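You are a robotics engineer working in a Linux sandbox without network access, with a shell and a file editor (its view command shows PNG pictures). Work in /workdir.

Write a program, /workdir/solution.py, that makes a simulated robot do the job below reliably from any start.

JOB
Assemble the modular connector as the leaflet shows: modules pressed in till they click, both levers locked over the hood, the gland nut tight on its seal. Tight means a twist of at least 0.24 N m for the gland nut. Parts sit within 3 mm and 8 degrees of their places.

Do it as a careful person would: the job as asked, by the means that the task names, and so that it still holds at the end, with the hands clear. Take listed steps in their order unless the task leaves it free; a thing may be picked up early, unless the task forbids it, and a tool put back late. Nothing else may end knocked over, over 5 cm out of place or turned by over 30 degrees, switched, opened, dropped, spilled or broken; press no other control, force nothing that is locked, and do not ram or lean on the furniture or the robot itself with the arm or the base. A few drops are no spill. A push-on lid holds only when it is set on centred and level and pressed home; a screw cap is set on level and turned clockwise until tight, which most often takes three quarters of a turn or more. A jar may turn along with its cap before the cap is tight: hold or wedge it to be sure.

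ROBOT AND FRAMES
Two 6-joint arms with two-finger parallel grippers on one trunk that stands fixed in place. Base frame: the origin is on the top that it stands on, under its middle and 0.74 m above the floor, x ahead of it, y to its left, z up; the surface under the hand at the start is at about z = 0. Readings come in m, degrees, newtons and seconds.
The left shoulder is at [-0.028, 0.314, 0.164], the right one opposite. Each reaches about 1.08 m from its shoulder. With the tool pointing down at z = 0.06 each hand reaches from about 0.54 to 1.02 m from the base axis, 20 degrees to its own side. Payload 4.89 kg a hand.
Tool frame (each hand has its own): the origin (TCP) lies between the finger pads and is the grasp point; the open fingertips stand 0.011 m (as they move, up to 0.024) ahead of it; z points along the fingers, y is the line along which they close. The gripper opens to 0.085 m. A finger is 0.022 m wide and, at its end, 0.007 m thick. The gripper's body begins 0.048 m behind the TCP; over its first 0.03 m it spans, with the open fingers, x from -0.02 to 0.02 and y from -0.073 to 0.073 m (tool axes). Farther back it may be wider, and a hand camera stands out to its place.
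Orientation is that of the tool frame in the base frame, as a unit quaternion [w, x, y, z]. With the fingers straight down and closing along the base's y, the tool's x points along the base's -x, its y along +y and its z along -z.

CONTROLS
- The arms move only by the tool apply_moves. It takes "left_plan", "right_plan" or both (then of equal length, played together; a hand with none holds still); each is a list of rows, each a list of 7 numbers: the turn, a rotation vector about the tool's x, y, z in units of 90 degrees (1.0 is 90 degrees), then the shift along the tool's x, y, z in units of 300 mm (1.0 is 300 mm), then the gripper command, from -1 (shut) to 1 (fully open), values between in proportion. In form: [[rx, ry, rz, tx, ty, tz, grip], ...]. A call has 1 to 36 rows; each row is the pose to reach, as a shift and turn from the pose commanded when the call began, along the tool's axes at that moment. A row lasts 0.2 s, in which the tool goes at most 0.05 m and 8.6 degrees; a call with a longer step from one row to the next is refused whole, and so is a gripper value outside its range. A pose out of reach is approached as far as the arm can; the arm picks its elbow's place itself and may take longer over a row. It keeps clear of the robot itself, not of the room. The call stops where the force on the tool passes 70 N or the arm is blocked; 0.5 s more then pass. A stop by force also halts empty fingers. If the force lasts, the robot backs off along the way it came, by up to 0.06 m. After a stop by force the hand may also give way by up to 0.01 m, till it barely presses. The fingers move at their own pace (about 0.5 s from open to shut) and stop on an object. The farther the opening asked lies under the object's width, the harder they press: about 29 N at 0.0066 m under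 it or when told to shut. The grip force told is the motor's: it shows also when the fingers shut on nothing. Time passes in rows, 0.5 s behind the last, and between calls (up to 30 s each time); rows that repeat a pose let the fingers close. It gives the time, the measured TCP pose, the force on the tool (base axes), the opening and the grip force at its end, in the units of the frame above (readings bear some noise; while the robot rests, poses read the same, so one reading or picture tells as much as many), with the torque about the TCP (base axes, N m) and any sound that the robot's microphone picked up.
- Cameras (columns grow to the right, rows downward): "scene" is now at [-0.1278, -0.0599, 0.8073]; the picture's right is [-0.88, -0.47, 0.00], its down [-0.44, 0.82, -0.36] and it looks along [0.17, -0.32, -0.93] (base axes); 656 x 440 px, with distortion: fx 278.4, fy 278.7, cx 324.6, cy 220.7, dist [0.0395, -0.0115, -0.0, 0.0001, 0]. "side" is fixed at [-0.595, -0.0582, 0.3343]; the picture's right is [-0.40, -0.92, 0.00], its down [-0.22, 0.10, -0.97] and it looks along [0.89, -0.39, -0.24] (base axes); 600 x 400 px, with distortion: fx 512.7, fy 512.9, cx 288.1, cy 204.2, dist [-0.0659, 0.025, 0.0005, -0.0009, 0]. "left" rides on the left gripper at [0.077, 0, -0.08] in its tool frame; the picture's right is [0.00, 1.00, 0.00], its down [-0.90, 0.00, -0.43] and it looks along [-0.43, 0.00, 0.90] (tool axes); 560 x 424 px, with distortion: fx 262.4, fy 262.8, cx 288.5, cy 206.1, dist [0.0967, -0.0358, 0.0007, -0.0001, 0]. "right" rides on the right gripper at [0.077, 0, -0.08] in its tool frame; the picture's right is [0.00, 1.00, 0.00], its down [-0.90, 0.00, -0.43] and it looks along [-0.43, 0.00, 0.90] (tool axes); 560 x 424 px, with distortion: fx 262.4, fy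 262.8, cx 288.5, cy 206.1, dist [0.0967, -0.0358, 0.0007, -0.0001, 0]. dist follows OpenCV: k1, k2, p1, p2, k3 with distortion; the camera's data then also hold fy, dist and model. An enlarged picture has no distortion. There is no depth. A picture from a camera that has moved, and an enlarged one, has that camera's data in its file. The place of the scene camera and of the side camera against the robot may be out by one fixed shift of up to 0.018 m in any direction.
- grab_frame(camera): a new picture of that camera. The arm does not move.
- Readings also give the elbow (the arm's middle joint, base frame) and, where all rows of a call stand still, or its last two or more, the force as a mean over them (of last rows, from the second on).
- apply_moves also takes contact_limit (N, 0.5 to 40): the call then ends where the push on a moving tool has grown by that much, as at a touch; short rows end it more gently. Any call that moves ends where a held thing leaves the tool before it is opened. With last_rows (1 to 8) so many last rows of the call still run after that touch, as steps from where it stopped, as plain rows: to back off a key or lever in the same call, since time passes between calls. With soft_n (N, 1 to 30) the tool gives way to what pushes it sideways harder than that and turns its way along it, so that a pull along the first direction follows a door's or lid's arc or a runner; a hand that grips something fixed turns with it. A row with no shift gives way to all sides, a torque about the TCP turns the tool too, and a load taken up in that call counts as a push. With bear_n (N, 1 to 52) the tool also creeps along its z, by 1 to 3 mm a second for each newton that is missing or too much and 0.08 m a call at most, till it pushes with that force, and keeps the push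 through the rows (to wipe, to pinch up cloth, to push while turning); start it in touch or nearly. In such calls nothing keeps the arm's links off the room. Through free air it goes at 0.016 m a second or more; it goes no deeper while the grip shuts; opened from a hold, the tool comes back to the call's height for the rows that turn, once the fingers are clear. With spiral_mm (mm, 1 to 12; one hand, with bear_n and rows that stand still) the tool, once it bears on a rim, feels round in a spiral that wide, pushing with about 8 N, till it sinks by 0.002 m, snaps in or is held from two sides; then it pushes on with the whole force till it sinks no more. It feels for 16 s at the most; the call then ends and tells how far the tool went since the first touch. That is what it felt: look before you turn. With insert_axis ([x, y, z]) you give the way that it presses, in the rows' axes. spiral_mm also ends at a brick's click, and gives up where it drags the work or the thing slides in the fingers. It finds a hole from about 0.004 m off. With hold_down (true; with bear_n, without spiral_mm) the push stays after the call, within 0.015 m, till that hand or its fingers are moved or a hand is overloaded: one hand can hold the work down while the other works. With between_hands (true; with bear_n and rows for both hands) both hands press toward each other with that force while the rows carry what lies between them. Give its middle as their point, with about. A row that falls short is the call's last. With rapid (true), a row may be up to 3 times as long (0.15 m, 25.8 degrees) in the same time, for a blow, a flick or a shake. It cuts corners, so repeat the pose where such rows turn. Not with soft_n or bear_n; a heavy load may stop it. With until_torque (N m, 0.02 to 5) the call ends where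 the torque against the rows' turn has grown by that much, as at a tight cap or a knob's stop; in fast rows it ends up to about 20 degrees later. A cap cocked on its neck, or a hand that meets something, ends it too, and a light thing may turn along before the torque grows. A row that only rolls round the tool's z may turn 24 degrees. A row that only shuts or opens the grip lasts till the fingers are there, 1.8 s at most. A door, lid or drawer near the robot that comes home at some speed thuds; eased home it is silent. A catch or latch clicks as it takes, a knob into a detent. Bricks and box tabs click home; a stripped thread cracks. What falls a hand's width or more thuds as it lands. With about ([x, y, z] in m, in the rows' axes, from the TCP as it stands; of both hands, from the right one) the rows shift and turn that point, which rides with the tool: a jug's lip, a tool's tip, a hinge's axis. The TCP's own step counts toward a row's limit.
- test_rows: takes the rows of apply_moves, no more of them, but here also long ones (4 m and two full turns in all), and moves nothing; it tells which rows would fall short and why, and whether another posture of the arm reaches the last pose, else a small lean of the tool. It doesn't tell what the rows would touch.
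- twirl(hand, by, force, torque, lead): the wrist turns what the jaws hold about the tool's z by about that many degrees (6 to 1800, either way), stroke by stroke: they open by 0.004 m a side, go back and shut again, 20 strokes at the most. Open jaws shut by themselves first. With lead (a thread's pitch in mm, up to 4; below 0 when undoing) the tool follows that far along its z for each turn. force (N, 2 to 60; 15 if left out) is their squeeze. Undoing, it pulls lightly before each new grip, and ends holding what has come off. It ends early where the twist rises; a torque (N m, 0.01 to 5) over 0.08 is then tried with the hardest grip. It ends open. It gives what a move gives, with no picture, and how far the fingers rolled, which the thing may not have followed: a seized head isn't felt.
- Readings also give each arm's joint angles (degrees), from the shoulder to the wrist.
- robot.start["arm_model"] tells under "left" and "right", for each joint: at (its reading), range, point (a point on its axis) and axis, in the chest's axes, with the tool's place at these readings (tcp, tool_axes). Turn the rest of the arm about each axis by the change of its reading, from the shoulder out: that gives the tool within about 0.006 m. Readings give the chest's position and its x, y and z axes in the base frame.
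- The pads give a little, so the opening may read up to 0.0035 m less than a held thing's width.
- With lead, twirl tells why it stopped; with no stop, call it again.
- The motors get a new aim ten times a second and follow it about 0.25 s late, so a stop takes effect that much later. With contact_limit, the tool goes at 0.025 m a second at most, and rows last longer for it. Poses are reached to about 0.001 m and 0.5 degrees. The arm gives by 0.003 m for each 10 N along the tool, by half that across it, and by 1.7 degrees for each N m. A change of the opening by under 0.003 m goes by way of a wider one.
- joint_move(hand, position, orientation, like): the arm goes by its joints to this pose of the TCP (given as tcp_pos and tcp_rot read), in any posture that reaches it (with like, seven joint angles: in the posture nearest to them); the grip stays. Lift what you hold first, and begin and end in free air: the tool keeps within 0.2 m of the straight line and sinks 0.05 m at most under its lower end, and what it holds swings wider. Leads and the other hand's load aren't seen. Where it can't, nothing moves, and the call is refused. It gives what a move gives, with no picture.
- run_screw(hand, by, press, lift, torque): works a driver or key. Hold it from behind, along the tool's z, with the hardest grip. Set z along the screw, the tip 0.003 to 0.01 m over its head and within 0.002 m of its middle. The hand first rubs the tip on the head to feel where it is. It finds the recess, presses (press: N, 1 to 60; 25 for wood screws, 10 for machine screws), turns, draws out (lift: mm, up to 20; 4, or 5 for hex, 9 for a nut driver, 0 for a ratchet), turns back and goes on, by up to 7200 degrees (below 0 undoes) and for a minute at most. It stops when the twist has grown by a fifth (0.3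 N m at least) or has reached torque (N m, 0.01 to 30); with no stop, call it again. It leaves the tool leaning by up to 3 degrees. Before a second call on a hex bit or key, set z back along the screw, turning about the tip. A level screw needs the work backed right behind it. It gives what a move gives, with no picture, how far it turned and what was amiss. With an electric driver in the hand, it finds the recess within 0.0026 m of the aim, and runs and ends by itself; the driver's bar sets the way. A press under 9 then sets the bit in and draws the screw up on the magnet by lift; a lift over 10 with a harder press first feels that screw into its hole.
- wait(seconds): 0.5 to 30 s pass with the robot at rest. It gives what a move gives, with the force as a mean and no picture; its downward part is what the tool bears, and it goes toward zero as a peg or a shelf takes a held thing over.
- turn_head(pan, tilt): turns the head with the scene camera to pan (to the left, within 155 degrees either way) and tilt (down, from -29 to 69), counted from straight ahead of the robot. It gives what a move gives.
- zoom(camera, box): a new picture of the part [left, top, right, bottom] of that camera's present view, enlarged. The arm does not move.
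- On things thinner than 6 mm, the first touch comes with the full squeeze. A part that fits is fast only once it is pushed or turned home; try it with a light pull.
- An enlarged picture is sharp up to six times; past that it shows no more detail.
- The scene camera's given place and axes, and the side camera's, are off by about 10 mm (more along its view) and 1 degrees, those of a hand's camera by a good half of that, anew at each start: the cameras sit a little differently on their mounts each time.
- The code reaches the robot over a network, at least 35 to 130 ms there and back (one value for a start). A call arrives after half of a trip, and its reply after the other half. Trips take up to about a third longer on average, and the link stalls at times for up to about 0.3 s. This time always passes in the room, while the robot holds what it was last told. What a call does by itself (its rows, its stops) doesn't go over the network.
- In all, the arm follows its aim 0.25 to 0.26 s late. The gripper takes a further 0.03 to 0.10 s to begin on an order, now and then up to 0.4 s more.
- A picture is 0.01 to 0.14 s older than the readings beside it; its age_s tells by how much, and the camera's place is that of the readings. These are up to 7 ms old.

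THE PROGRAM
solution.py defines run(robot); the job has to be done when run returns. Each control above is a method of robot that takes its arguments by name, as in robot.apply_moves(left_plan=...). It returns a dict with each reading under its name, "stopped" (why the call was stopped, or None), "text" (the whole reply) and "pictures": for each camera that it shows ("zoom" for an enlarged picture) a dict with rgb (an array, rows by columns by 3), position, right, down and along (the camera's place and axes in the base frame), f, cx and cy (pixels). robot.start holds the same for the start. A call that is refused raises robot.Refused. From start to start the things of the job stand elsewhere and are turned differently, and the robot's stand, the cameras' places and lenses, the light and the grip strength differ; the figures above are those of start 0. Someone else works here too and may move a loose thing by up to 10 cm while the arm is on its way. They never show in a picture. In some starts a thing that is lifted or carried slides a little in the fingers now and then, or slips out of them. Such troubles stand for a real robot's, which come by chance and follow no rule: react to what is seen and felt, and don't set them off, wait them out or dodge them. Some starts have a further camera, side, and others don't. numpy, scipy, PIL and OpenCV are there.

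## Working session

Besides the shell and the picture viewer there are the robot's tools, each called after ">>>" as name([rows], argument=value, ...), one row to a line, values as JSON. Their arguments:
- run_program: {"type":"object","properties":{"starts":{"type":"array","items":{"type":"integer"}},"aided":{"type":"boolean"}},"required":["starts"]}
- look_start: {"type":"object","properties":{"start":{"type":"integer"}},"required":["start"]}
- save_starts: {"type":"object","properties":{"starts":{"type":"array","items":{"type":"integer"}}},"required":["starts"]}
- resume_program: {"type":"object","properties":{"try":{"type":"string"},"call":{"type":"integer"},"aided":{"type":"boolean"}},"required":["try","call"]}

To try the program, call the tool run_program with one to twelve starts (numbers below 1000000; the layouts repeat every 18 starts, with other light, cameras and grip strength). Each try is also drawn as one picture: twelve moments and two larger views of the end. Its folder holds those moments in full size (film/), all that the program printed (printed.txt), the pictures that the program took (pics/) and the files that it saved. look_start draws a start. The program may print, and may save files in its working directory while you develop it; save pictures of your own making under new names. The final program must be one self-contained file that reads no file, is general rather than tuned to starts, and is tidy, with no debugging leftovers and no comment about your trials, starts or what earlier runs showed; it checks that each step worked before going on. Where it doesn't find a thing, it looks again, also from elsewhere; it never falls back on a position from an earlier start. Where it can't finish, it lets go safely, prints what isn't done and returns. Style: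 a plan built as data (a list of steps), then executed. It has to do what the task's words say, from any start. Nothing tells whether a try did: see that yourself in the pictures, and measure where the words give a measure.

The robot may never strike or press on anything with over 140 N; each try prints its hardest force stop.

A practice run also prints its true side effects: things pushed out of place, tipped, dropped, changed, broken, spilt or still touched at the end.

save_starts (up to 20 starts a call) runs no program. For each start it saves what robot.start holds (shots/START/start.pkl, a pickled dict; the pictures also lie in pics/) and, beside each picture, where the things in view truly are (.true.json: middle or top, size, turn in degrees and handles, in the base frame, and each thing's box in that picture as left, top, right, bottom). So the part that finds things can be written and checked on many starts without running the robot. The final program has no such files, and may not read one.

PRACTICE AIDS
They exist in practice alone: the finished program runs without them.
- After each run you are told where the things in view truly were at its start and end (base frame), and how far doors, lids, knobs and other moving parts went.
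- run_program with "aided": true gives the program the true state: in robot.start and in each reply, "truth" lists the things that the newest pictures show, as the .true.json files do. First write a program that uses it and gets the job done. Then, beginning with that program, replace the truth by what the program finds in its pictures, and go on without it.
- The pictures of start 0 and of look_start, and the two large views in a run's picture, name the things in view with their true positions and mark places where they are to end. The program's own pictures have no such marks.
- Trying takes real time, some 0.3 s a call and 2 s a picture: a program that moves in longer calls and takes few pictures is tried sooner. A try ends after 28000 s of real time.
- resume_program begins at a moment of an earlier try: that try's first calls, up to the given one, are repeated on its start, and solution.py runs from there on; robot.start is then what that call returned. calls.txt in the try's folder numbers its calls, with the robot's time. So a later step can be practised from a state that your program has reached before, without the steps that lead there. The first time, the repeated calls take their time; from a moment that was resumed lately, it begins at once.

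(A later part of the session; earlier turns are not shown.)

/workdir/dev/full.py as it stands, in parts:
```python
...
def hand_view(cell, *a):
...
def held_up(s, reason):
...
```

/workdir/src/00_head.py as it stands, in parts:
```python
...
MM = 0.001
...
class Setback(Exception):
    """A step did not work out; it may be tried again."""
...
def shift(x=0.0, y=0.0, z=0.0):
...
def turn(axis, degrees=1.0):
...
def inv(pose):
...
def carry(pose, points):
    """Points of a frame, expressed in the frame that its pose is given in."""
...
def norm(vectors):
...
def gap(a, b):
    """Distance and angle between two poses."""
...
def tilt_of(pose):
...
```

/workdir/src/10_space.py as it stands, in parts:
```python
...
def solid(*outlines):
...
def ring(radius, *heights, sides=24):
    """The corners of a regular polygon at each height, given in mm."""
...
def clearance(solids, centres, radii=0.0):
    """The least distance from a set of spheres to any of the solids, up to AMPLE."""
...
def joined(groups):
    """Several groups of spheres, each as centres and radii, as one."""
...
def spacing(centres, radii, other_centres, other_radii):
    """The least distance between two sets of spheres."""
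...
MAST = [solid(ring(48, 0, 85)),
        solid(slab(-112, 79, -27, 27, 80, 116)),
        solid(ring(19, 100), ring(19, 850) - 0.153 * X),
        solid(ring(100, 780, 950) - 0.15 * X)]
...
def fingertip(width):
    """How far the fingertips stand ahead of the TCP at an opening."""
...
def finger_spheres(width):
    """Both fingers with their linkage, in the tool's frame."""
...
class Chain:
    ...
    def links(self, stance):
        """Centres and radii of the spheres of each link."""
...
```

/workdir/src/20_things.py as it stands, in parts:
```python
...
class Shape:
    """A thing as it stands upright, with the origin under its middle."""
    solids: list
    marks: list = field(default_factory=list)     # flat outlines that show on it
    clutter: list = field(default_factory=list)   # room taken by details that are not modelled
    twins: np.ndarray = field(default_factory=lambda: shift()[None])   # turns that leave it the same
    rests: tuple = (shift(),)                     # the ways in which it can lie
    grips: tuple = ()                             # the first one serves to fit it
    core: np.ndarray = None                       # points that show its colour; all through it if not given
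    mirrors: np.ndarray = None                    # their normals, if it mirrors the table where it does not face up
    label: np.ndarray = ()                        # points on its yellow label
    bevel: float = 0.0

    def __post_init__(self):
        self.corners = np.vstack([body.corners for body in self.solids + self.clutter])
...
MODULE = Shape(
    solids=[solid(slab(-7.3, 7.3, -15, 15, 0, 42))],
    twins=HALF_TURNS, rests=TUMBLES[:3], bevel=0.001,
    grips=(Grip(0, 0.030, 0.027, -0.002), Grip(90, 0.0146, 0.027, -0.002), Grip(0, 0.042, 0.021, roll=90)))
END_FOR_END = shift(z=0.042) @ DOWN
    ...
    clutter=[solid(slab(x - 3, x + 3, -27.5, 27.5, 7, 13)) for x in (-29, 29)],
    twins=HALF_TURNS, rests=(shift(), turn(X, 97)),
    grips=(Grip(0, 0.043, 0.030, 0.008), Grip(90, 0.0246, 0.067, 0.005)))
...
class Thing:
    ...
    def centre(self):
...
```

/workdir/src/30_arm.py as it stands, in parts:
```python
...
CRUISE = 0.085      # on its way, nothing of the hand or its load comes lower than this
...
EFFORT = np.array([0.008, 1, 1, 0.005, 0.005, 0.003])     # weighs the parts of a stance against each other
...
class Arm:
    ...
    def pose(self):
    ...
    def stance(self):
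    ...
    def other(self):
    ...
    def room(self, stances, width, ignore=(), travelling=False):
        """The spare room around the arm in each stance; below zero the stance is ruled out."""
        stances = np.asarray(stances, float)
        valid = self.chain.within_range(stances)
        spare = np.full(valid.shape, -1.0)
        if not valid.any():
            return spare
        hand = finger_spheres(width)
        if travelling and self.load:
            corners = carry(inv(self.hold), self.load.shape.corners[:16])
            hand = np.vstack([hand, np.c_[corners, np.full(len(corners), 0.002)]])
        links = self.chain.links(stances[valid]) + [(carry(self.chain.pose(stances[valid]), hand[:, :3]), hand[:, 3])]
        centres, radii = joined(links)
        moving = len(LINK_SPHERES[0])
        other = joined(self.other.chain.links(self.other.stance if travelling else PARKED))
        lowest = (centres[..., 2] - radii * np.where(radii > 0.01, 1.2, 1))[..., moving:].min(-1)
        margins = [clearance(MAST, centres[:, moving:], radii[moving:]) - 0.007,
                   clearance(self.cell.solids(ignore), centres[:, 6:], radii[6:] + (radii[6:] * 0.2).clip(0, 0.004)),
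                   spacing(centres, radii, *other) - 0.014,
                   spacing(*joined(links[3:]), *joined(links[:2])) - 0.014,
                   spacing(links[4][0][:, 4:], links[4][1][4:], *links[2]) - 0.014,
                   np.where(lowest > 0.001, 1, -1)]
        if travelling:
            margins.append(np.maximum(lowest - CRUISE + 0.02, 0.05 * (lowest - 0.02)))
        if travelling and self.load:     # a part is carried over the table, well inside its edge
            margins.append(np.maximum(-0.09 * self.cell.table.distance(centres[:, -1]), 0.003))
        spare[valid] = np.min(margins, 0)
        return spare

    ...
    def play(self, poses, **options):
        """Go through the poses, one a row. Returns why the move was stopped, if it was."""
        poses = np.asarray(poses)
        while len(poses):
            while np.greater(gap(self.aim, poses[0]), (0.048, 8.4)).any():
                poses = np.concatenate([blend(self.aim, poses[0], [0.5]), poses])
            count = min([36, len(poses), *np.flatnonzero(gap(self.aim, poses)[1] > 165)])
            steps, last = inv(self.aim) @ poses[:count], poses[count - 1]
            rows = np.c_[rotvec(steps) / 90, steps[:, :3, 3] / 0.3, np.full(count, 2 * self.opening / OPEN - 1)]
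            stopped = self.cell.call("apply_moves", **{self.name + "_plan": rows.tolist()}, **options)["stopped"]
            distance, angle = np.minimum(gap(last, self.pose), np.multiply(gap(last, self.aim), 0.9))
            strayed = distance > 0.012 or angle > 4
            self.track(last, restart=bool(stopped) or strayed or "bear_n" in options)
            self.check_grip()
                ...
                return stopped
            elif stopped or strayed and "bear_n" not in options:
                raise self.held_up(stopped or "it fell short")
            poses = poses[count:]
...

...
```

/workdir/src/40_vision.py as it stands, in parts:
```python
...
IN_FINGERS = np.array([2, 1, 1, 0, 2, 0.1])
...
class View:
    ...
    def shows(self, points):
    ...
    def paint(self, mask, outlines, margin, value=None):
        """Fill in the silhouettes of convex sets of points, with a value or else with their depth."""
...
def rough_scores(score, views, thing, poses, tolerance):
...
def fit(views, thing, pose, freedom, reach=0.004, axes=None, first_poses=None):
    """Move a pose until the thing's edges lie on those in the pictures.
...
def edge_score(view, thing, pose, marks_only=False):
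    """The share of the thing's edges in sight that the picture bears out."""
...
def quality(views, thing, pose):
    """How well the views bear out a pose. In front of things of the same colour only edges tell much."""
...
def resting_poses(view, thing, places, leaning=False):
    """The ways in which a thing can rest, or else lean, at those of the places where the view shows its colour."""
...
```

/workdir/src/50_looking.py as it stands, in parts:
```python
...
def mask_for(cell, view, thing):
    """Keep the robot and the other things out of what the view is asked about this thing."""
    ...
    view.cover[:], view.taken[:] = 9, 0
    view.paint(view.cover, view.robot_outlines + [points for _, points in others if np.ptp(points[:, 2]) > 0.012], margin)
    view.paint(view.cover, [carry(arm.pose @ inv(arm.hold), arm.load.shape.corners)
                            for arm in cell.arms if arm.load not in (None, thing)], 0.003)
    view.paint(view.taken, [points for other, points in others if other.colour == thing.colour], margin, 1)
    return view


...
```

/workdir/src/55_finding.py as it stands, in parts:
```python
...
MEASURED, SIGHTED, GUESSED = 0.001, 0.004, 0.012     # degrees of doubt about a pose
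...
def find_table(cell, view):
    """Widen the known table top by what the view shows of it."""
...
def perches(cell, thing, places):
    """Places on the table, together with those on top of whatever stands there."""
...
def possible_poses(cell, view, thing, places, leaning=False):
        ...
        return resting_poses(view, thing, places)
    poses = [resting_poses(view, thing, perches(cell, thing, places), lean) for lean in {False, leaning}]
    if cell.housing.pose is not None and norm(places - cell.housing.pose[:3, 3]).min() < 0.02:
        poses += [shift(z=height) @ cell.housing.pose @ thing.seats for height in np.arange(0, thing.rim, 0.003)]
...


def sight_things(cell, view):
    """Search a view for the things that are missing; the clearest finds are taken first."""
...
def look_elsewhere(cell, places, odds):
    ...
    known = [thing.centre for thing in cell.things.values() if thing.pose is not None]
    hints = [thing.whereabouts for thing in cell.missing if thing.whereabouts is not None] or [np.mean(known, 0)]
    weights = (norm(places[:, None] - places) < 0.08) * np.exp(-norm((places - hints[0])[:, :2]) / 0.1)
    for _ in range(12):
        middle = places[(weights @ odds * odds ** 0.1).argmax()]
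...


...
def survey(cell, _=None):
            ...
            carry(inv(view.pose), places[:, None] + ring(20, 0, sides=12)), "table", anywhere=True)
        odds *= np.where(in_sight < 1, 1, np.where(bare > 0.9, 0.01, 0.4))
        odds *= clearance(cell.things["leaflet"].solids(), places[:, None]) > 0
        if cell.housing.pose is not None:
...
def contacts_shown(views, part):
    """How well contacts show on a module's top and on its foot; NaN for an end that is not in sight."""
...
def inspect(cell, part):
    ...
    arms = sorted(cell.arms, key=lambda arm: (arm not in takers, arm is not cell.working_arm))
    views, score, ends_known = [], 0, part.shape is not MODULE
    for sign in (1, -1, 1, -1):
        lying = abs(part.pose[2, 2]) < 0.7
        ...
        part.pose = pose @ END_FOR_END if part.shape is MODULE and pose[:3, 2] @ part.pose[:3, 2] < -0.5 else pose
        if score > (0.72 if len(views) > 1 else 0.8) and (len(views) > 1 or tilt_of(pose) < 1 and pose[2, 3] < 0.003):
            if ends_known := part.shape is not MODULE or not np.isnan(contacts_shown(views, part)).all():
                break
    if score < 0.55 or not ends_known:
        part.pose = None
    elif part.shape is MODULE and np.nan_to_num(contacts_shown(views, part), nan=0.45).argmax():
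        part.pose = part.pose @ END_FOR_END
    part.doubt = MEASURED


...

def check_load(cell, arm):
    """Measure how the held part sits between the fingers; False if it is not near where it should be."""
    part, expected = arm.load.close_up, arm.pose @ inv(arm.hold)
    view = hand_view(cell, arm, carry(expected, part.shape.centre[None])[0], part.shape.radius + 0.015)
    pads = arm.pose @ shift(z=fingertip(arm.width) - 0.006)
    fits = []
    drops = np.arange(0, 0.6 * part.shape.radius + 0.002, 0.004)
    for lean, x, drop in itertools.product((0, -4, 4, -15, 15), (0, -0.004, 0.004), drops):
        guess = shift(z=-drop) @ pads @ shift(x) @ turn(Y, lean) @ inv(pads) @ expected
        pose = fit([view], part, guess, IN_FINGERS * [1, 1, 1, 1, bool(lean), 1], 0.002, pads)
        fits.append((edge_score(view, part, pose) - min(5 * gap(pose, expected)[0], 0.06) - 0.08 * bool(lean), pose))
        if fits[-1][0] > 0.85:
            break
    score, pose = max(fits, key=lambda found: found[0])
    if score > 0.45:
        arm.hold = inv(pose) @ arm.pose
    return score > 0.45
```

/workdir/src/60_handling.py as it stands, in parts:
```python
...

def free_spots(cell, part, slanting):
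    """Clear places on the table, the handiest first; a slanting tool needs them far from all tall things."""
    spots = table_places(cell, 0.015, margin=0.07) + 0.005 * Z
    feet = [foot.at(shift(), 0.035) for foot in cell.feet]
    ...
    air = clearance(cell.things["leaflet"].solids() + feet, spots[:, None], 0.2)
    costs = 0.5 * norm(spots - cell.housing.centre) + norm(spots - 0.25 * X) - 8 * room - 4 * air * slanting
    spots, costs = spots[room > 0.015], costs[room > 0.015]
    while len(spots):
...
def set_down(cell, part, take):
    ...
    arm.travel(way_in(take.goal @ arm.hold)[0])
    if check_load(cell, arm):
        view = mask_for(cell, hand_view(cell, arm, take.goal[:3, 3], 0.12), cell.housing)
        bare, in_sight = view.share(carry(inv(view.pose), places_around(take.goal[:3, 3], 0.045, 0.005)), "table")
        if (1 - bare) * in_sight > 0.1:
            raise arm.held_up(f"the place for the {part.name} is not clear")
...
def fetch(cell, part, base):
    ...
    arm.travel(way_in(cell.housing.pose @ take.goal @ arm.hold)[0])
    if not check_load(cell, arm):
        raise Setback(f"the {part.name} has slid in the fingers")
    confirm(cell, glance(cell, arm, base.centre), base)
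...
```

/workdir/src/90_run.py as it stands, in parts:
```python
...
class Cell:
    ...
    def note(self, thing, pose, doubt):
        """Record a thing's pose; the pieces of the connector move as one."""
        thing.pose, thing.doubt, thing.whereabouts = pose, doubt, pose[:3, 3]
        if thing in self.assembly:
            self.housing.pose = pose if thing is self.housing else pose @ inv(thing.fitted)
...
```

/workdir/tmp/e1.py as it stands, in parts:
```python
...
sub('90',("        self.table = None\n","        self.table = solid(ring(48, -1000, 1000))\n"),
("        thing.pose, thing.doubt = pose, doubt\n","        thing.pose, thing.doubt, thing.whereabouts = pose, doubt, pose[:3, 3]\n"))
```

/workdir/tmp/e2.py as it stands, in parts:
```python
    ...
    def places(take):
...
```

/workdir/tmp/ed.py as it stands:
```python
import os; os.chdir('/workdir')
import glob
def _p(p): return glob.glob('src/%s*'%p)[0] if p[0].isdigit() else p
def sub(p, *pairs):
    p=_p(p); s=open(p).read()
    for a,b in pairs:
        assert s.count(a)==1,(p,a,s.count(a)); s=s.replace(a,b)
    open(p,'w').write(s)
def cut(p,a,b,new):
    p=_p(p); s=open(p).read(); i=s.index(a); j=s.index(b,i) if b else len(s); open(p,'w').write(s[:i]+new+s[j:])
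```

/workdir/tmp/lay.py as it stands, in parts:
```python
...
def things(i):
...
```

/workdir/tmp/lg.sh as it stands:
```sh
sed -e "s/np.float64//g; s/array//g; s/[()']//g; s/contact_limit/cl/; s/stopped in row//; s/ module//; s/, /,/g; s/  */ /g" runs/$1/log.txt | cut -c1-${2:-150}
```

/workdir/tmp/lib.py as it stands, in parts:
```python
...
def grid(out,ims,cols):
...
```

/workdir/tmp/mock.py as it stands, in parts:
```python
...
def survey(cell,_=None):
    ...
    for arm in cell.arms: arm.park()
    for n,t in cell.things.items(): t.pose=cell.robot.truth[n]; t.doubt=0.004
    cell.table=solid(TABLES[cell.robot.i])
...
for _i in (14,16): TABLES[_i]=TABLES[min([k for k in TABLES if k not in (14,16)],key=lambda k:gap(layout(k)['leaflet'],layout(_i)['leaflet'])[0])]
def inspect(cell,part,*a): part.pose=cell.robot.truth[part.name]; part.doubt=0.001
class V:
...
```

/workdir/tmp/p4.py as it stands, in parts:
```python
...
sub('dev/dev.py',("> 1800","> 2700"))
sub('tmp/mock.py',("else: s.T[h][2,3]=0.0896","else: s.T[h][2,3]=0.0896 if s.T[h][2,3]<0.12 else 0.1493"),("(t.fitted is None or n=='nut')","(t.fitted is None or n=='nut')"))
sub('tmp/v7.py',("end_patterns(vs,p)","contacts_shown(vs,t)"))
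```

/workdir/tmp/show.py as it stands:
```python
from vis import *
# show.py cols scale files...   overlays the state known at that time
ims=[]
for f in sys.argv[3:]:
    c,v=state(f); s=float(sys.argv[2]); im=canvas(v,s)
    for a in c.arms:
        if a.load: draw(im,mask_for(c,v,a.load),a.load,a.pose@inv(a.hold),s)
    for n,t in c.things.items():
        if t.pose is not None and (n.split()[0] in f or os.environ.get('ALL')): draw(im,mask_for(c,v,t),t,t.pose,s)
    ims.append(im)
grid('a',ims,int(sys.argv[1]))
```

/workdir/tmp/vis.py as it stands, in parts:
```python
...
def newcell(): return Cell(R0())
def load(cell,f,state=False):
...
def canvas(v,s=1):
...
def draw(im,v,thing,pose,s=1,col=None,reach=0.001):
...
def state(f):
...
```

```bash
cd /workdir; bash tmp/lg.sh 024_start15 110 | grep -E "green" | grep -E "pick|slipped|DROP|load" | head -24;  bash tmp/lg.sh 024_start16 110 | grep -E "hood" | grep -E "pick|slipped|DROP|load|LOST"; bash tmp/lg.sh 024_start1 110 | grep -E "housing" | head -3
```

```text
 pick 43 green left tilt 0 room 0.024 w 0.03 open 0.054
 load 52 green True [-0.8 0.3 1.2] lean -0.0 err [-0.0 -1.1 -0.4] z 103 tilt 0.0/0 yaw -134.7/45
 pick 171 green right tilt 0 room 0.017 w 0.03 open 0.054
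setback: the green slipped out of the fingers
 pick 191 green left tilt 40 room 0.022 w 0.0146 open 0.039
setback: the green slipped out of the fingers
 pick 212 green left tilt 40 room 0.027 w 0.0146 open 0.039
 load 222 green True [-0.4 0.3 -0.5] lean 0.0 err [-0.4 -0.7 0.6] z 106 tilt 0.1/0 yaw 149.8/150
 pick 231 green right tilt 0 room 0.043 w 0.03 open 0.054
 load 239 green True [1.1 0.1 -0.3] lean 0.0 err [0.4 0.5 0.6] z 104 tilt 0.1/0 yaw 94.4/94
 DROP green [0.1139,0.2016,0.1135] 0.0
setback: the green slipped out of the fingers
 pick 257 green left tilt 40 room 0.002 w 0.03 open 0.054
setback: the green slipped out of the fingers
 pick 278 green left tilt 10 room 0.005 w 0.042 open 0.066
setback: the green slipped out of the fingers
 pick 303 green left tilt 0 room 0.011 w 0.03 open 0.054
setback: the green slipped out of the fingers
 pick 326 green left tilt 40 room 0.01 w 0.03 open 0.054
 load 334 green True [-0.2 0.2 0.4] lean 0.0 err [0.6 0.4 0.6] z 107 tilt 0.3/1 yaw -120.0/60
 pick 343 green right tilt 0 room 0.025 w 0.03 open 0.054
 load 351 green True [0.4 -0.1 -0.1] lean 0.0 err [0.2 -1.2 0.5] z 103 tilt 0.4/1 yaw 94.3/-86
 pick 322 hood right tilt 0 room 0.008 w 0.043 open 0.067
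 DROP hood [0.1525,0.2049,0.1326] 0.0
setback: the hood slipped out of the fingers
 LOST hood in housing frame [-50.9 151.9 23.0] tilt 101
 pick 364 hood right tilt 41 room 0.023 w 0.0246 open 0.049
 load 373 hood False [0.0 0.0 0.0] lean 0.0 err [18.4 5.5 -5.5] z 87 tilt 0.3/37 yaw 105.0/-75
 pick 381 hood right tilt 51 room 0.019 w 0.0246 open 0.049
setback: the hood slipped out of the fingers
 LOST hood in housing frame [479.7 81.5 23.0] tilt 101
 pick 405 hood right tilt 41 room 0.028 w 0.0246 open 0.049
setback: the hood slipped out of the fingers
 LOST hood in housing frame [450.2 -69.4 36.0] tilt 139
 LOST blue in housing frame [-266.0 -68.5 7.0] tilt 90
 confirm 122 housing [-0.2 0.7] 0.96 err [0.3 0.4 3.0] z 27 tilt 0.0/0 yaw -135.0/-135
 confirm 143 housing [-1.0 -0.6] 0.90 err [-0.7 -0.1 3.0] z 27 tilt 0.0/0 yaw -135.0/-135
```

```bash
cd /workdir; for s in 0 1 3 14 15; do echo $s; bash tmp/lg.sh 024_start$s 100 | grep -E "hood|nut|seal" | grep -E "pick.*tilt [1-9]|DROP|load.*(False|lean -?[1-9])|LOST|setback" | cut -c1-90 | sed 's/in housing frame.*\]//; s/ out of the fingers//; s/setback: the//; s/\[0.*\] 0.0.*//' | tr '\n' ';'; done; R=/workdir/runs/024_start16; ls $R/*.png | sed 's/.*\///; s/.png//' | tail -32 | tr '\n' ' '; Q=/workdir/runs/024_start9;  ALL=1 python3 tmp/show.py 4 0.6 $R/36[6-9]_pick_hood.png $R/373*.png $R/38[2-6]_pick*.png $R/40[6-9]_pick*.png $Q/{165,167,169,172}_inspect_nut.png
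```

```text
0
 pick 91 seal right tilt 10 room 0.027 w 0.016 open 0.04; DROP hood ; hood slipped; LOST hood  tilt 37;setback: not found: hood; LOST hood  tilt 5; pick 385 hood left tilt 5 room 0.001 w 0.043 open 0.054; DROP seal ; seal slipped; LOST seal  tilt 39; pick 453 seal left tilt 38 room 0.009 w 0.016 open 0.04; DROP nut ; nut slipped; LOST nut  tilt 0;1
 DROP hood ; hood slipped; LOST hood  tilt 0; DROP nut ; nut slipped; LOST nut  tilt 0;3
 hood slipped; LOST hood  tilt 0; DROP hood ; hood did not go down into its place; DROP seal ; seal slipped; LOST seal  tilt 0; nut slipped; LOST nut  tilt 0; DROP nut ; nut slipped; LOST nut  tilt 180; pick 644 nut right tilt 50 room 0.014 w 0.034 open 0.058; pick 662 nut right tilt 40 room 0.024 w 0.034 open 0.058;14
 pick 62 nut right tilt 20 room 0.02 w 0.03 open 0.054; DROP nut ; nut slipped; LOST nut  tilt 0; pick 82 nut left tilt 10 room 0.012 w 0.03 open 0.054; DROP hood ; hood slipped; LOST hood  tilt 101; pick 229 hood right tilt 41 room 0.043 w 0.0246 open 0.049; nut slipped; LOST nut  tilt 0;15
 DROP hood ; hood did not go down into its place;356_look_el_ 360_look_el_ 362_inspect_hood 364_inspect_hood 366_pick_hood 373_check_l_hood 378_inspect_hood 381_inspect_hood 383_pick_hood 395_scene 399_inspect_hood 402_inspect_hood 408_pick_hood 420_scene 423_look_el_ 425_inspect_hood 427_inspect_hood 429_inspect_hood 431_inspect_hood 434_look_el_ 441_look_el_ 447_look_el_ 449_look_el_ 456_look_el_ 463_look_el_ 469_look_el_ 471_look_el_ 473_inspect_hood 475_inspect_hood 477_inspect_hood 479_look_el_ film 
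```

View /workdir/tmp/a.jpg

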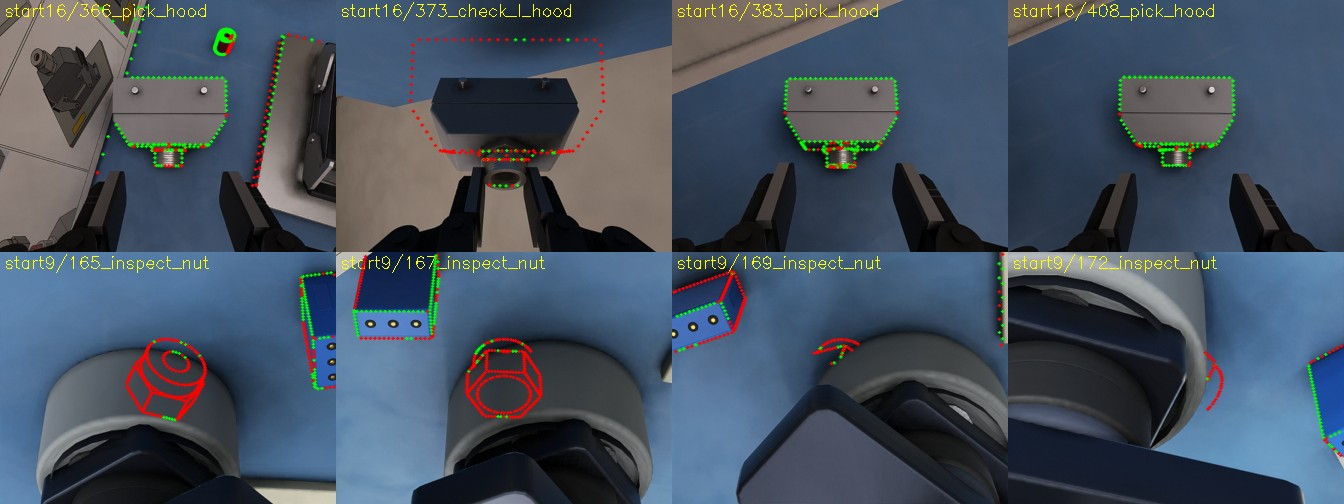

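```bash
cd /workdir; Q=/workdir/runs/024_start9;  ALL=1 python3 tmp/show.py 4 0.6 $Q/{094,263,331}_look_el_.png $Q/{360,362,364,366}_inspect_nut.png /workdir/runs/024_start16/427_inspect_hood.png
```

```text
(no output)
```

View /workdir/tmp/a.jpg

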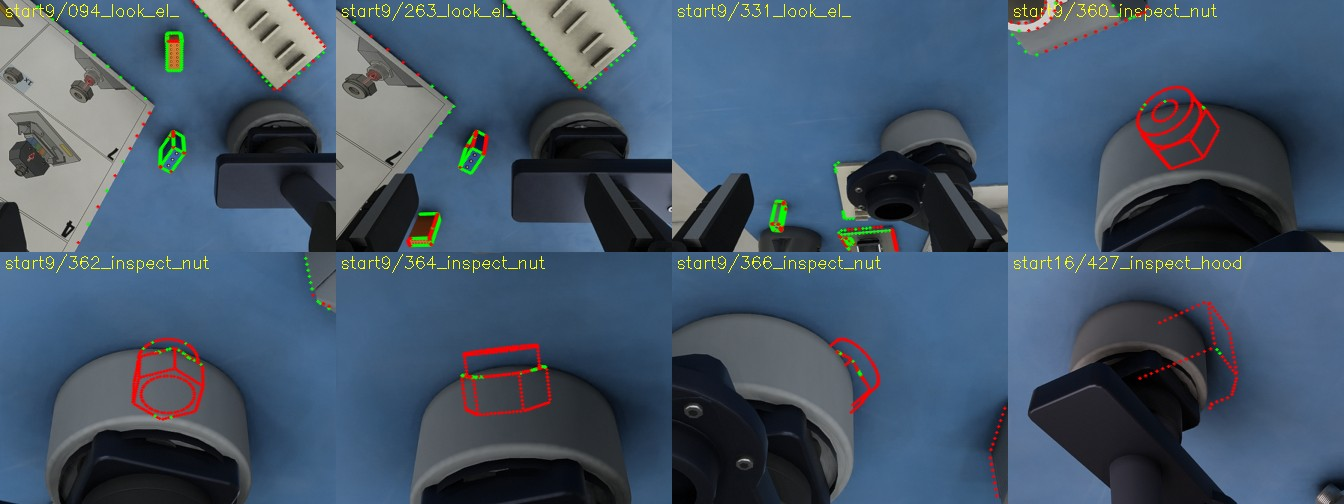

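```bash
cd /workdir/tmp; cat > hs.py <<'EOF'
from vis import *
for f in sorted(glob.glob('/workdir/runs/%s_*/held*.pkl'%sys.argv[1])):
    P,n,name,R=pickle.load(open(f,'rb')); c=newcell(); c.readings.update(R); a=c.arms[name=='right']
    k=gap(a.pose,P[:n])[0].argmin(); print(f[14:],name,'row',k,'of',n,R['stopped'],[l for l in R['text'].split('\n') if not l.startswith(('t:','left_','right_','chest','head','truth'))])
    for st in [a.stance,*a.chain.stance(P[k:k+3])]:
        L=a.chain.links(st); h=finger_spheres(a.width); L.append((carry(a.chain.pose(st),h[:,:3]),h[:,3])); O=joined(a.other.chain.links(a.other.stance))
        print('   mast',[round(clearance(MAST,*l)*1e3) for l in L[1:]],'other %.0f'%(spacing(*joined(L),*O)*1e3),'self',[round(spacing(*L[i],*L[j])*1e3) for i in(3,4,5) for j in (0,1)],round(spacing(L[4][0][4:],L[4][1][4:],*L[2])*1e3))
EOF
python3 hs.py 024 | cut -c1-260
```

```text
024_start9/held151.pkl left row 21 of 30 None ["left hand out of reach, approached as far as the arm can: row 22 (row 22: the arm would meet the robot's body; short by 0.007 m and 0.0 degrees)", "left joints allow a turn about the tool's z of: [280.0, -60.0]"]
   mast [50, 37, 12, 50, 50] other 416 self [435, 264, 468, 383, 420, 392] 126
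   mast [50, 36, 14, 50, 50] other 414 self [438, 264, 473, 382, 425, 396] 125
   mast [50, 35, 34, 50, 50] other 390 self [468, 263, 508, 383, 460, 405] 122
   mast [50, 35, 50, 50, 50] other 366 self [499, 263, 543, 384, 496, 406] 120
024_start9/held17.pkl right row 14 of 21 None ["right hand out of reach, approached as far as the arm can: row 16 (row 16: the arm would meet the robot's body; short by 0.006 m and 4.0 degrees)", "right joints allow a turn about the tool's z of: [0.0, -120.0]"
   mast [50, 50, 50, 50, 50] other 533 self [167, 158, 79, 89, 26, 61] 133
   mast [50, 50, 50, 50, 50] other 542 self [168, 159, 83, 94, 27, 60] 133
   mast [50, 50, 50, 50, 50] other 520 self [167, 158, 74, 82, 26, 63] 133
   mast [50, 50, 50, 50, 50] other 500 self [166, 158, 67, 71, 26, 65] 133
024_start9/held189.pkl left row 9 of 18 None ["left hand out of reach, approached as far as the arm can: row 10 (row 10: the arm would meet the robot's body; short by 0.009 m and 1.0 degrees)", "left joints allow a turn about the tool's z of: [280.0, -60.0]"]
   mast [50, 37, 10, 50, 50] other 418 self [430, 264, 464, 382, 416, 391] 126
   mast [50, 36, 14, 50, 50] other 414 self [437, 264, 473, 382, 425, 396] 125
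   mast [50, 35, 33, 50, 50] other 391 self [467, 263, 507, 383, 460, 405] 122
   mast [50, 35, 50, 50, 50] other 367 self [498, 263, 542, 384, 495, 406] 120
024_start9/held32.pkl right row 14 of 21 None ["right hand out of reach, approached as far as the arm can: row 16 (row 16: the arm would meet the robot's body; short by 0.011 m and 8.0 degrees)", "right joints allow a turn about the tool's z of: [0.0, -130.0]"
   mast [50, 50, 50, 50, 50] other 545 self [167, 158, 83, 95, 27, 59] 132
   mast [50, 50, 50, 50, 50] other 542 self [168, 159, 83, 94, 27, 60] 132
   mast [50, 50, 50, 50, 50] other 520 self [167, 158, 74, 82, 26, 63] 133
   mast [50, 50, 50, 50, 50] other 500 self [166, 158, 67, 71, 26, 65] 133
```

```bash
cd /workdir; bash tmp/lg.sh 024_start11 110 | grep -A12 "DROP grey" | cut -c1-100; bash tmp/lg.sh 024_start3 110 | grep -E "blue" | sed -n '4,30p' | cut -c1-100;  ls runs/024_start11/*.png | sed 's/.*\///; s/.png//' | sed -n '36,52p' | tr '\n' ' '; ls runs/024_start7/*.png | sed 's/.*\///; s/.png//' | tail -4 | tr '\n' ' '
```

```text
 DROP grey [0.2204,0.3053,0.1375] 0.0
setback: the grey slipped out of the fingers
 LOST grey in housing frame [-28.7 0.8 61.0] tilt 5
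 inspect 143 grey [0.41,0.39,0.34] NONE true [0.226,0.31,0.061],5
 inspect 163 grey [0.65,0.61,0.43,0.44] NONE true [0.226,0.31,0.061],5
 inspect 183 grey [0.7,0.58,0.67,0.64] NONE true [0.226,0.31,0.061],5
 inspect 218 grey [0.51,0.66,0.58,0.58] NONE true [0.226,0.31,0.061],5
setback: not found: grey
 LOST grey in housing frame [-29.6 0.6 61.0] tilt 5
 inspect 239 grey [0.58,0.59,0.56,0.62] NONE true [0.226,0.31,0.061],5
 inspect 252 grey [0.46,0.54,0.55,0.37] NONE true [0.226,0.31,0.061],5
 inspect 268 grey [0.53,0.34] NONE true [0.226,0.31,0.061],5
 inspect 293 grey [0.45,0.47,0.38,0.34] NONE true [0.226,0.31,0.061],5
 confirm 175 blue [0.1 0.1] 1.00 err [0.3 -0.1 0.0] z 21 tilt 0.0/0 yaw -19.3/-19
 DROP blue [0.1835,0.2864,0.135] 0.0
setback: the blue slipped out of the fingers
 LOST blue in housing frame [67.5 0.1 35.0] tilt 130
 inspect 197 blue [0.79,0.91] err [0.3 0.2 -0.3] z 35 tilt 130.3/130 yaw -132.4/47
 inspect 202 blue [0.74,0.72] err [-0.6 -1.2 5.3] z 40 tilt 83.5/130 yaw 46.6/47
 pick 202 blue right tilt 7 room 0.006 w 0.042 open 0.066
setback: the blue is not where it should be
 inspect 219 blue [0.82,0.8] err [2.1 1.2 0.7] z 36 tilt 121.2/130 yaw -137.2/47
 inspect 225 blue [0.74,0.74] err [-1.8 -1.5 5.6] z 41 tilt 77.9/130 yaw 44.6/47
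 pick 225 blue right tilt 12 room 0.01 w 0.042 open 0.066
setback: the blue is not where it should be
 inspect 242 blue [0.8,0.84] err [1.9 1.5 1.6] z 37 tilt 119.5/130 yaw -134.6/47
 inspect 252 blue [0.68,0.72,0.78,0.77] err [-1.8 -2.0 2.3] z 37 tilt 90.0/130 yaw 46.8/47
 pick 252 blue right tilt 0 room 0.001 w 0.042 open 0.066
 confirm 254 blue [1.5 0.6] 0.50 err [-0.5 -1.3 2.3] z 37 tilt 90.0/130 yaw 47.2/47
setback: the right arm was held up: the fingers did not close squarely on the blue
 inspect 274 blue [0.8,0.87] err [-0.1 -0.3 0.1] z 35 tilt 129.5/130 yaw -132.1/47
 inspect 279 blue [0.71,0.77] err [-2.4 -3.1 -2.5] z 32 tilt 146.7/130 yaw 47.9/47
setback: there is no way to move the blue
 inspect 292 blue [0.8,0.85] err [1.7 1.4 1.6] z 37 tilt 120.1/130 yaw -133.5/47
 inspect 298 blue [0.72,0.72] err [-1.3 -1.2 2.3] z 37 tilt 90.0/130 yaw 46.5/47
 pick 298 blue right tilt 0 room 0.001 w 0.042 open 0.066
setback: the blue is not where it should be
 inspect 315 blue [0.81,0.81] err [2.5 0.3 2.1] z 37 tilt 119.7/130 yaw 50.8/47
 inspect 325 blue [0.69,0.74,0.71,0.63] NONE true [0.158,0.259,0.035],130
setback: the blue is not where it was
143_inspect_grey 145_look_el_ 150_look_el_ 155_look_el_ 157_inspect_grey 159_inspect_grey 161_inspect_grey 163_inspect_grey 167_look_el_ 171_look_el_ 174_look_el_ 176_inspect_grey 178_inspect_grey 181_inspect_grey 183_inspect_grey 189_look_el_ 191_look_el_ 168_scene 172_inspect_grey 174_inspect_grey film 
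```

```bash
cd /workdir; Q=/workdir/runs/024_start11; R=/workdir/runs/024_start3; python3 tmp/show.py 4 0.6 $Q/{176,178,181,183}_inspect_grey.png $R/{197,202}_inspect_blue.png /workdir/runs/024_start7/{172,174}_inspect_grey.png; cat tmp/show.py
```

```text
from vis import *
# show.py cols scale files...   overlays the state known at that time
ims=[]
for f in sys.argv[3:]:
    c,v=state(f); s=float(sys.argv[2]); im=canvas(v,s)
    for a in c.arms:
        if a.load: draw(im,mask_for(c,v,a.load),a.load,a.pose@inv(a.hold),s)
    for n,t in c.things.items():
        if t.pose is not None and (n.split()[0] in f or os.environ.get('ALL')): draw(im,mask_for(c,v,t),t,t.pose,s)
    ims.append(im)
grid('a',ims,int(sys.argv[1]))
```

View /workdir/tmp/a.jpg

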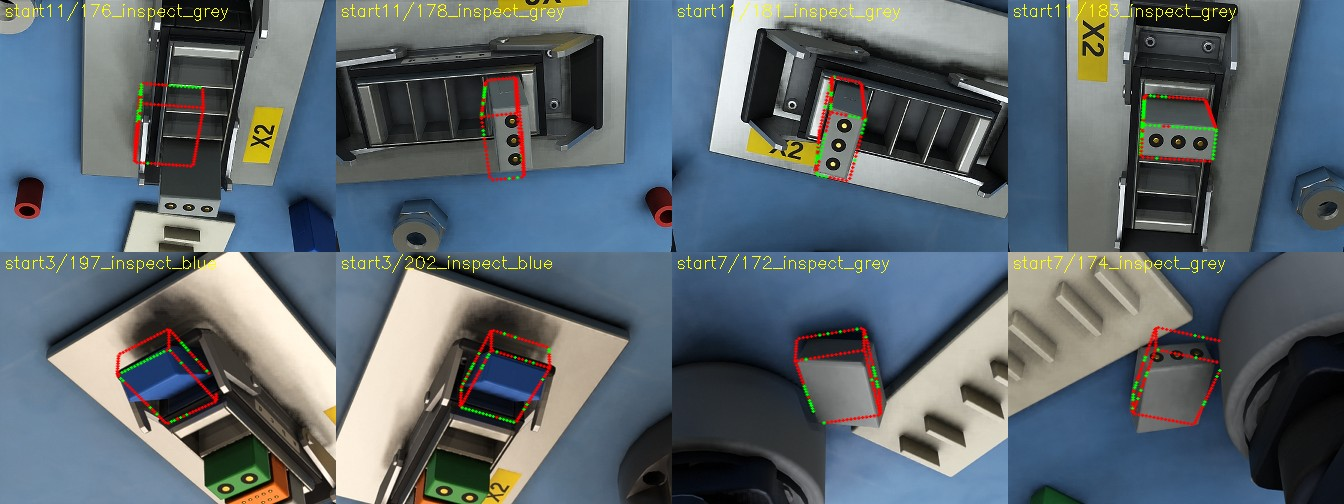

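```bash
cd /workdir/tmp; cp ../src/55_finding.py old55.py; cat > e10.py <<'EOF'
from ed import *
sub('10',("solid(ring(19, 100), ring(19, 850) - 0.153 * X),","solid(ring(19, 100), ring(27, 250) - 0.031 * X, ring(27, 850) - 0.153 * X),"))
sub('20',("rests=(shift(), turn(X, 97)),","rests=(shift(), turn(X, 101), turn(Y, 25), turn(Y, 139)),"),
("# the ways in which it can lie","# the ways in which it can lie or be let go"))
sub('30',("spacing(*joined(links[3:]), *joined(links[:2])) - 0.014,","spacing(*joined(links[3:]), *joined(links[:2])) - (0.022 if travelling else 0.014),"),
("""            margins.append(np.maximum(lowest - CRUISE + 0.02, 0.05 * (lowest - 0.02)))
""","""            margins.append(np.maximum(lowest - CRUISE + 0.02, 0.05 * (lowest - 0.02)))
            margins += [0.15 * norm((stances[valid] - self.chain.stance(snag)) * EFFORT) for snag in self.snags]
"""),
("""                raise self.held_up(stopped or "it fell short")""","""                self.snags.append(last)
                raise self.held_up(stopped or "it fell short")"""))
sub('50',("""    view.paint(view.taken, [points for other, points in others if other.colour == thing.colour], margin, 1)
""","""    alike = [points for other, points in others if other.colour == thing.colour]
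    view.paint(view.taken, alike + [foot.corners for foot in cell.feet if thing.colour == "grey"], margin, 1)
"""),
("""    view.paint(view.cover, view.robot_outlines + [points for _, points in others if np.ptp(points[:, 2]) > 0.012], margin)
""","""    tall = [points for _, points in others if np.ptp(points[:, 2]) > 0.012]
    view.paint(view.cover, view.robot_outlines + tall, margin)
"""))
sub('90',("        thing.pose, thing.doubt, thing.whereabouts = pose, doubt, pose[:3, 3]\n","""        thing.pose, thing.doubt = pose, doubt
        if doubt < GUESSED:
            thing.whereabouts = thing.centre
"""))
sub('55',("""    poses = [resting_poses(view, thing, perches(cell, thing, places), lean) for lean in {False, leaning}]
""","""    free = places[clearance(cell.feet, places[:, None] + 0.01 * Z) > 0.3 * thing.shape.radius - 0.002]
    poses = [resting_poses(view, thing, perches(cell, thing, free), lean) for lean in {False, leaning}]
"""),
("""    hints = [thing.whereabouts for thing in cell.missing if thing.whereabouts is not None] or [np.mean(known, 0)]
    weights = (norm(places[:, None] - places) < 0.08) * np.exp(-norm((places - hints[0])[:, :2]) / 0.1)
""","""    hints = [(thing.whereabouts, 0.1) for thing in cell.missing if thing.whereabouts is not None]
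    hint, scatter = [*hints, (np.mean(known, 0), 0.2)][0]
    weights = (norm(places[:, None] - places) < 0.08) * np.exp(-norm((places - hint)[:, :2]) / scatter)
"""),
("        odds *= np.where(in_sight < 1, 1, np.where(bare > 0.9, 0.01, 0.4))\n","        odds *= np.maximum((1 - bare * in_sight) ** 2 * (1 - 0.6 * in_sight), 0.01)\n"),
("""        if score > (0.72 if len(views) > 1 else 0.8) and (len(views) > 1 or tilt_of(pose) < 1 and pose[2, 3] < 0.003):
            if ends_known := part.shape is not MODULE or not np.isnan(contacts_shown(views, part)).all():
                break
    if score < 0.55 or not ends_known:
        part.pose = None
    elif part.shape is MODULE and np.nan_to_num(contacts_shown(views, part), nan=0.45).argmax():
        part.pose = part.pose @ END_FOR_END
    part.doubt = MEASURED
""","""        ends = contacts_shown(views, part) if part.shape is MODULE else np.array([1, 0])
        stands = score > 0.8 and tilt_of(pose) < 1 and pose[2, 3] < 0.003
        if (score > 0.72 if len(views) > 1 else stands) and not np.isnan(ends).all():
            break
    if score < 0.55 or np.isnan(ends).all():
        part.pose = None
    else:
        cell.note(part, part.pose @ END_FOR_END if np.nan_to_num(ends, nan=0.45).argmax() else part.pose, MEASURED)
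"""),("    views, score, ends_known = [], 0, part.shape is not MODULE\n","    views, score, ends = [], 0, None\n"))
cut('55','def check_load',None,'''def check_load(cell, arm):
    """Measure how the held part has slid or swung between the fingers; False if it cannot be made out."""
    part, expected = arm.load.close_up, arm.pose @ inv(arm.hold)
    view = hand_view(cell, arm, carry(expected, part.shape.centre[None])[0], part.shape.radius + 0.015)
    pads = arm.pose @ shift(z=fingertip(arm.width) - 0.006)

    def oddness(poses):
        distance, angle = gap(poses @ inv(expected) @ pads, pads)
        return np.minimum(5 * distance, 0.06) + 0.08 * (angle > 0.5) + 0.001 * angle

    def best_of(guesses):
        poses = [fit([view], part, guess, IN_FINGERS * [1, 1, 1, 1, gap(guess, expected)[1] > 0.5, 1], 0.002, pads)
                 for guess in guesses]
        return max(((edge_score(view, part, pose) - oddness(pose), pose) for pose in poses), key=lambda found: found[0])

    fits = [best_of([expected])]
    drops = shift(z=-np.arange(-0.004, 0.6 * part.shape.radius + 0.002, 0.002))[:, None, None]
    for leans in [0], range(-16, 17, 4), range(-72, 73, 4):
        if fits[-1][0] < (0.85 if len(leans) < 10 else 0.6):
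            slips = shift(np.arange(-0.008, 0.009, 0.002))[:, None] @ turn(Y, leans)
            guesses = (drops @ pads @ slips @ inv(pads) @ expected).reshape(-1, 4, 4)
            order = np.argsort(oddness(guesses) - rough_scores(outline_score, [view], part, guesses, 0.003))
            fits.append(best_of([fits[-1][1], *guesses[order[:12]]]))
    score, pose = max(fits, key=lambda found: found[0])
    if score > 0.45:
        arm.hold = inv(pose) @ arm.pose
    return score > 0.45
''')
sub('60',("""    if check_load(cell, arm):
        view""","""    if check_load(cell, arm):
        if gap(arm.hold, take.hold)[1] > 12:
            raise Setback(f"the {part.name} has swung round in the fingers")
        view"""),
("""    if not check_load(cell, arm):
""","""    if not check_load(cell, arm) or gap(arm.hold, take.hold)[1] > 12:
"""),
("""def free_spots(cell, part, slanting):
    \"\"\"Clear places on the table, the handiest first; a slanting tool needs them far from all tall things.\"\"\"
""","""def free_spots(cell, part, slanting):
    \"\"\"Clear places on the table, the handiest first; for a slanting tool, near by and far from all tall things.\"\"\"
"""),
("""    costs = 0.5 * norm(spots - cell.housing.centre) + norm(spots - 0.25 * X) - 8 * room - 4 * air * slanting
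""","""    costs = 0.5 * norm(spots - cell.housing.centre) - 8 * room
    costs += norm(spots - part.whereabouts) - 3 * air if slanting else norm(spots - 0.25 * X)
"""))
sub('tmp/mock.py',("t.pose=cell.robot.truth[n]; t.doubt=0.004","t.pose=cell.robot.truth[n]; t.doubt=0.004; t.whereabouts=t.centre"),("part.doubt=0.001","part.doubt=0.001; part.whereabouts=part.centre"))
EOF
python3 e10.py; cd /workdir/tmp; cat > cl.py <<'EOF'
from vis import *
s=open('old55.py').read(); exec(s[s.index('def check_load'):].replace('def check_load','def old_load'),lib.__dict__)
E=[];T=np.zeros(2)
for f in sorted(glob.glob('/workdir/runs/%s_*/*check_l*.png'%sys.argv[1])):
    c,v=state(f); a=next(a for a in c.arms if a.load); lib.hand_view=lambda *x:v; h=a.hold; out=[]; t=v.truth.get(a.load.name)
    for k,fn in enumerate((lib.old_load,lib.check_load)):
        a.hold=h; t0=time.time(); r=fn(c,a); T[k]+=time.time()-t0; P=a.pose@inv(a.hold); out.append((r,P,(carry(P,a.load.shape.centre[None])[0]-t['centre'])*1e3))
    d,an=gap(out[0][1],out[1][1]); E.append([norm(o[2]) for o in out])
    if d>0.0006 or an>1.5 or not out[1][0] or E[-1][1]>2.5: print(v.tag,*[(bool(o[0]),o[2].round(1).tolist(),round(tilt_of(o[1]))) for o in out],t['tilt'])
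print(len(E),np.median(E,0),T/len(E))
EOF
export OMP_NUM_THREADS=1; python3 cl.py 024 > f1.txt 2>&1 & python3 cl.py '02[13]' > f2.txt 2>&1; wait; cat f1.txt f2.txt
```

```text
start15/502_check_l_seal (True, [0.3, 2.0, -1.9], 0) (True, [0.3, 2.0, -1.9], 0) 0
start16/149_check_l_grey (True, [-1.0, -0.4, 0.4], 0) (True, [-1.8, -0.8, 1.2], 0) 6
start16/373_check_l_hood (False, [18.4, 5.5, -5.5], 0) (True, [-0.7, 0.3, 0.1], 37) 37
start3/378_check_l_blue (True, [0.6, -0.5, -0.8], 0) (True, [-4.2, -1.5, -0.1], 0) 140
start9/279_check_l_green (True, [1.9, 1.9, 0.4], 90) (True, [1.9, 1.9, 0.4], 90) 90
start9/318_check_l_blue (True, [-0.1, -0.9, -0.9], 0) (True, [1.4, -0.9, -3.2], 0) 1
79 [1.09 1.09] [0.29 0.09]
start3/233_check_l_seal (True, [0.6, -0.0, -0.1], 0) (True, [-0.4, -0.3, 1.3], 0) 0
start3/274_check_l_nut (True, [-1.5, 2.6, -0.9], 90) (True, [-3.4, 4.7, 3.2], 90) 90
start0/093_check_l_seal (True, [-1.3, 0.1, -2.2], 0) (True, [-1.3, 0.1, -2.2], 0) 1
start0/189_check_l_orange (True, [-1.0, 1.7, -2.1], 90) (True, [-1.0, 1.7, -2.1], 90) 90
start0/274_check_l_blue (True, [-0.7, 1.3, -2.3], 0) (True, [-0.7, 1.3, -2.3], 0) 1
start31/095_check_l_green (True, [0.0, -0.3, 0.7], 0) (True, [0.3, -0.3, 0.2], 0) 2
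start31/156_check_l_seal (True, [-2.1, -0.6, -2.6], 0) (True, [-1.9, -0.5, -2.3], 0) 1
start31/198_check_l_orange (True, [-0.8, 0.9, -0.2], 0) (True, [-0.3, 1.3, -0.9], 0) 0
start5/048_check_l_grey (True, [1.3, 1.0, -2.1], 0) (True, [1.0, 0.4, -1.2], 0) 0
start5/373_check_l_blue (True, [-0.0, 0.7, -1.3], 0) (True, [-0.5, 0.2, -0.4], 0) 0
180 [1.03 1.03] [0.17 0.06]
```

```bash
cd /workdir/tmp; cat > e11.py <<'EOF'
from ed import *
cut('55','def check_load',None,'''def check_load(cell, arm):
    """Measure how the held part has slid or swung between the fingers; False if it cannot be made out."""
    part, expected = arm.load.close_up, arm.pose @ inv(arm.hold)
    view = hand_view(cell, arm, carry(expected, part.shape.centre[None])[0], part.shape.radius + 0.015)
    pads = arm.pose @ shift(z=fingertip(arm.width) - 0.006)

    def slipped(lean, x, drop):
        return shift(z=-drop) @ pads @ shift(x) @ turn(Y, lean) @ inv(pads) @ expected

    drops = np.arange(0, 0.6 * part.shape.radius + 0.002, 0.004)
    slides = itertools.product((0, -4, 4, -15, 15), (0, -0.004, 0.004), drops)
    swings = np.array([*itertools.product(np.r_[-72:-19:4, 20:73:4], np.arange(-8, 9, 2) * MM, np.r_[-0.004, drops])])
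    swings = swings[np.argsort(-rough_scores(outline_score, [view], part, slipped(*swings.T), 0.003))[:10]]
    fits = []
    for lean, x, drop in [*slides, *swings]:
        pose = fit([view], part, slipped(lean, x, drop), IN_FINGERS * [1, 1, 1, 1, bool(lean), 1], 0.002, pads)
        oddness = min(5 * gap(pose, expected)[0], 0.06) + 0.08 * bool(lean) + 0.05 * (abs(lean) > 15)
        fits.append((edge_score(view, part, pose) - oddness, pose))
        if fits[-1][0] > 0.85:
            break
    score, pose = max(fits, key=lambda found: found[0])
    if score > 0.45:
        arm.hold = inv(pose) @ arm.pose
    return score > 0.45
''')
EOF
python3 e11.py; cd /workdir/tmp; export OMP_NUM_THREADS=1; python3 cl.py 024 > f1.txt 2>&1 &
cat > sg.py <<'EOF'
from vis import *
# replay sight_things on saved views
for f in sys.argv[1:]:
    c,v=state(f); i=int(f.split('start')[1].split('/')[0])%18; c.table=solid(pickle.load(open('tables.pkl','rb'))[{14:2,16:4}.get(i,i)])
    if 'scene' in f:
        for t in c.things.values(): t.pose=None
    find_table(c,v); M=c.missing; t0=time.time(); sight_things(c,v); out=[]
    for t in M:
        k=v.truth.get(t.name); e=norm(t.centre-k['centre'])*1e3 if k and t.pose is not None else None
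        if t.shape.grips and (e is None or e>6 or len(M)<3): out.append((t.name[:5],e and round(e),t.doubt,k and k['tilt'],k and bool(v.shows(carry(inv(v.pose),np.array([k['centre']])))[0])))
    print(v.tag,out,'%.0fs'%(time.time()-t0))
EOF
R=/workdir/runs; python3 sg.py $R/024_start9/{085,094,163,263,331}_look*.png $R/024_start16/{420_scene,423_look*,434_look*,471_look*}.png; wait; cat f1.txt
```

```text
start9/085_look_el_ [('nut', 316, 0.012, 0, False)] 7s
start9/094_look_el_ [('nut', None, 0.001, 0, False)] 5s
start9/163_look_el_ [('nut', None, 0.004, 0, False)] 8s
start9/263_look_el_ [('nut', None, 0.001, 0, False)] 4s
start9/331_look_el_ [('nut', None, 0.004, 0, False)] 6s
start16/420_scene [('hood', 1160, 0.012, 139, True)] 18s
start16/423_look_el_ [('hood', 25, 0.012, 139, True)] 3s
start16/434_look_el_ [('hood', None, 0.001, 139, False)] 1s
start16/471_look_el_ [('hood', None, 0.001, 139, True)] 7s
start15/502_check_l_seal (True, [0.3, 2.0, -1.9], 0) (True, [0.3, 2.0, -1.9], 0) 0
start16/373_check_l_hood (False, [18.4, 5.5, -5.5], 0) (True, [-0.7, 0.4, 0.1], 37) 37
start9/279_check_l_green (True, [1.9, 1.9, 0.4], 90) (True, [1.9, 1.9, 0.4], 90) 90
79 [1.09 1.02] [0.27 0.36]
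```

```bash
cd /workdir/tmp; cat >> sg.py <<'EOF'
    im=canvas(v,0.75 if 'scene' not in f else 0.5)
    for t in M:
        if t.pose is not None: draw(im,mask_for(c,v,t),t,t.pose,0.75 if 'scene' not in f else 0.5); t.name in('hood','nut') and print(t.name,t.centre,tilt_of(t.pose),quality([v],t,t.pose))
    IMS=globals().get('IMS',[])+[im]
grid('a',IMS,3)
EOF
R=/workdir/runs; python3 sg.py $R/024_start9/085_look*.png $R/024_start16/{420_scene,423_look*}.png
```

```text
start9/085_look_el_ [('nut', 316, 0.012, 0, False)] 5s
nut [ 0.06 -0.22  0.02] 89.99999999999999 0.5623068376399141
start16/420_scene [('hood', 1160, 0.012, 139, True)] 14s
hood [0.5  0.8  0.04] 139.0 0.691634491191008
nut [-0.02  0.29  0.01] 0.0 0.8382534946909184
start16/423_look_el_ [('hood', 25, 0.012, 139, True)] 2s
hood [-0.26 -0.06  0.02] 101.0 0.5835469313883355
```

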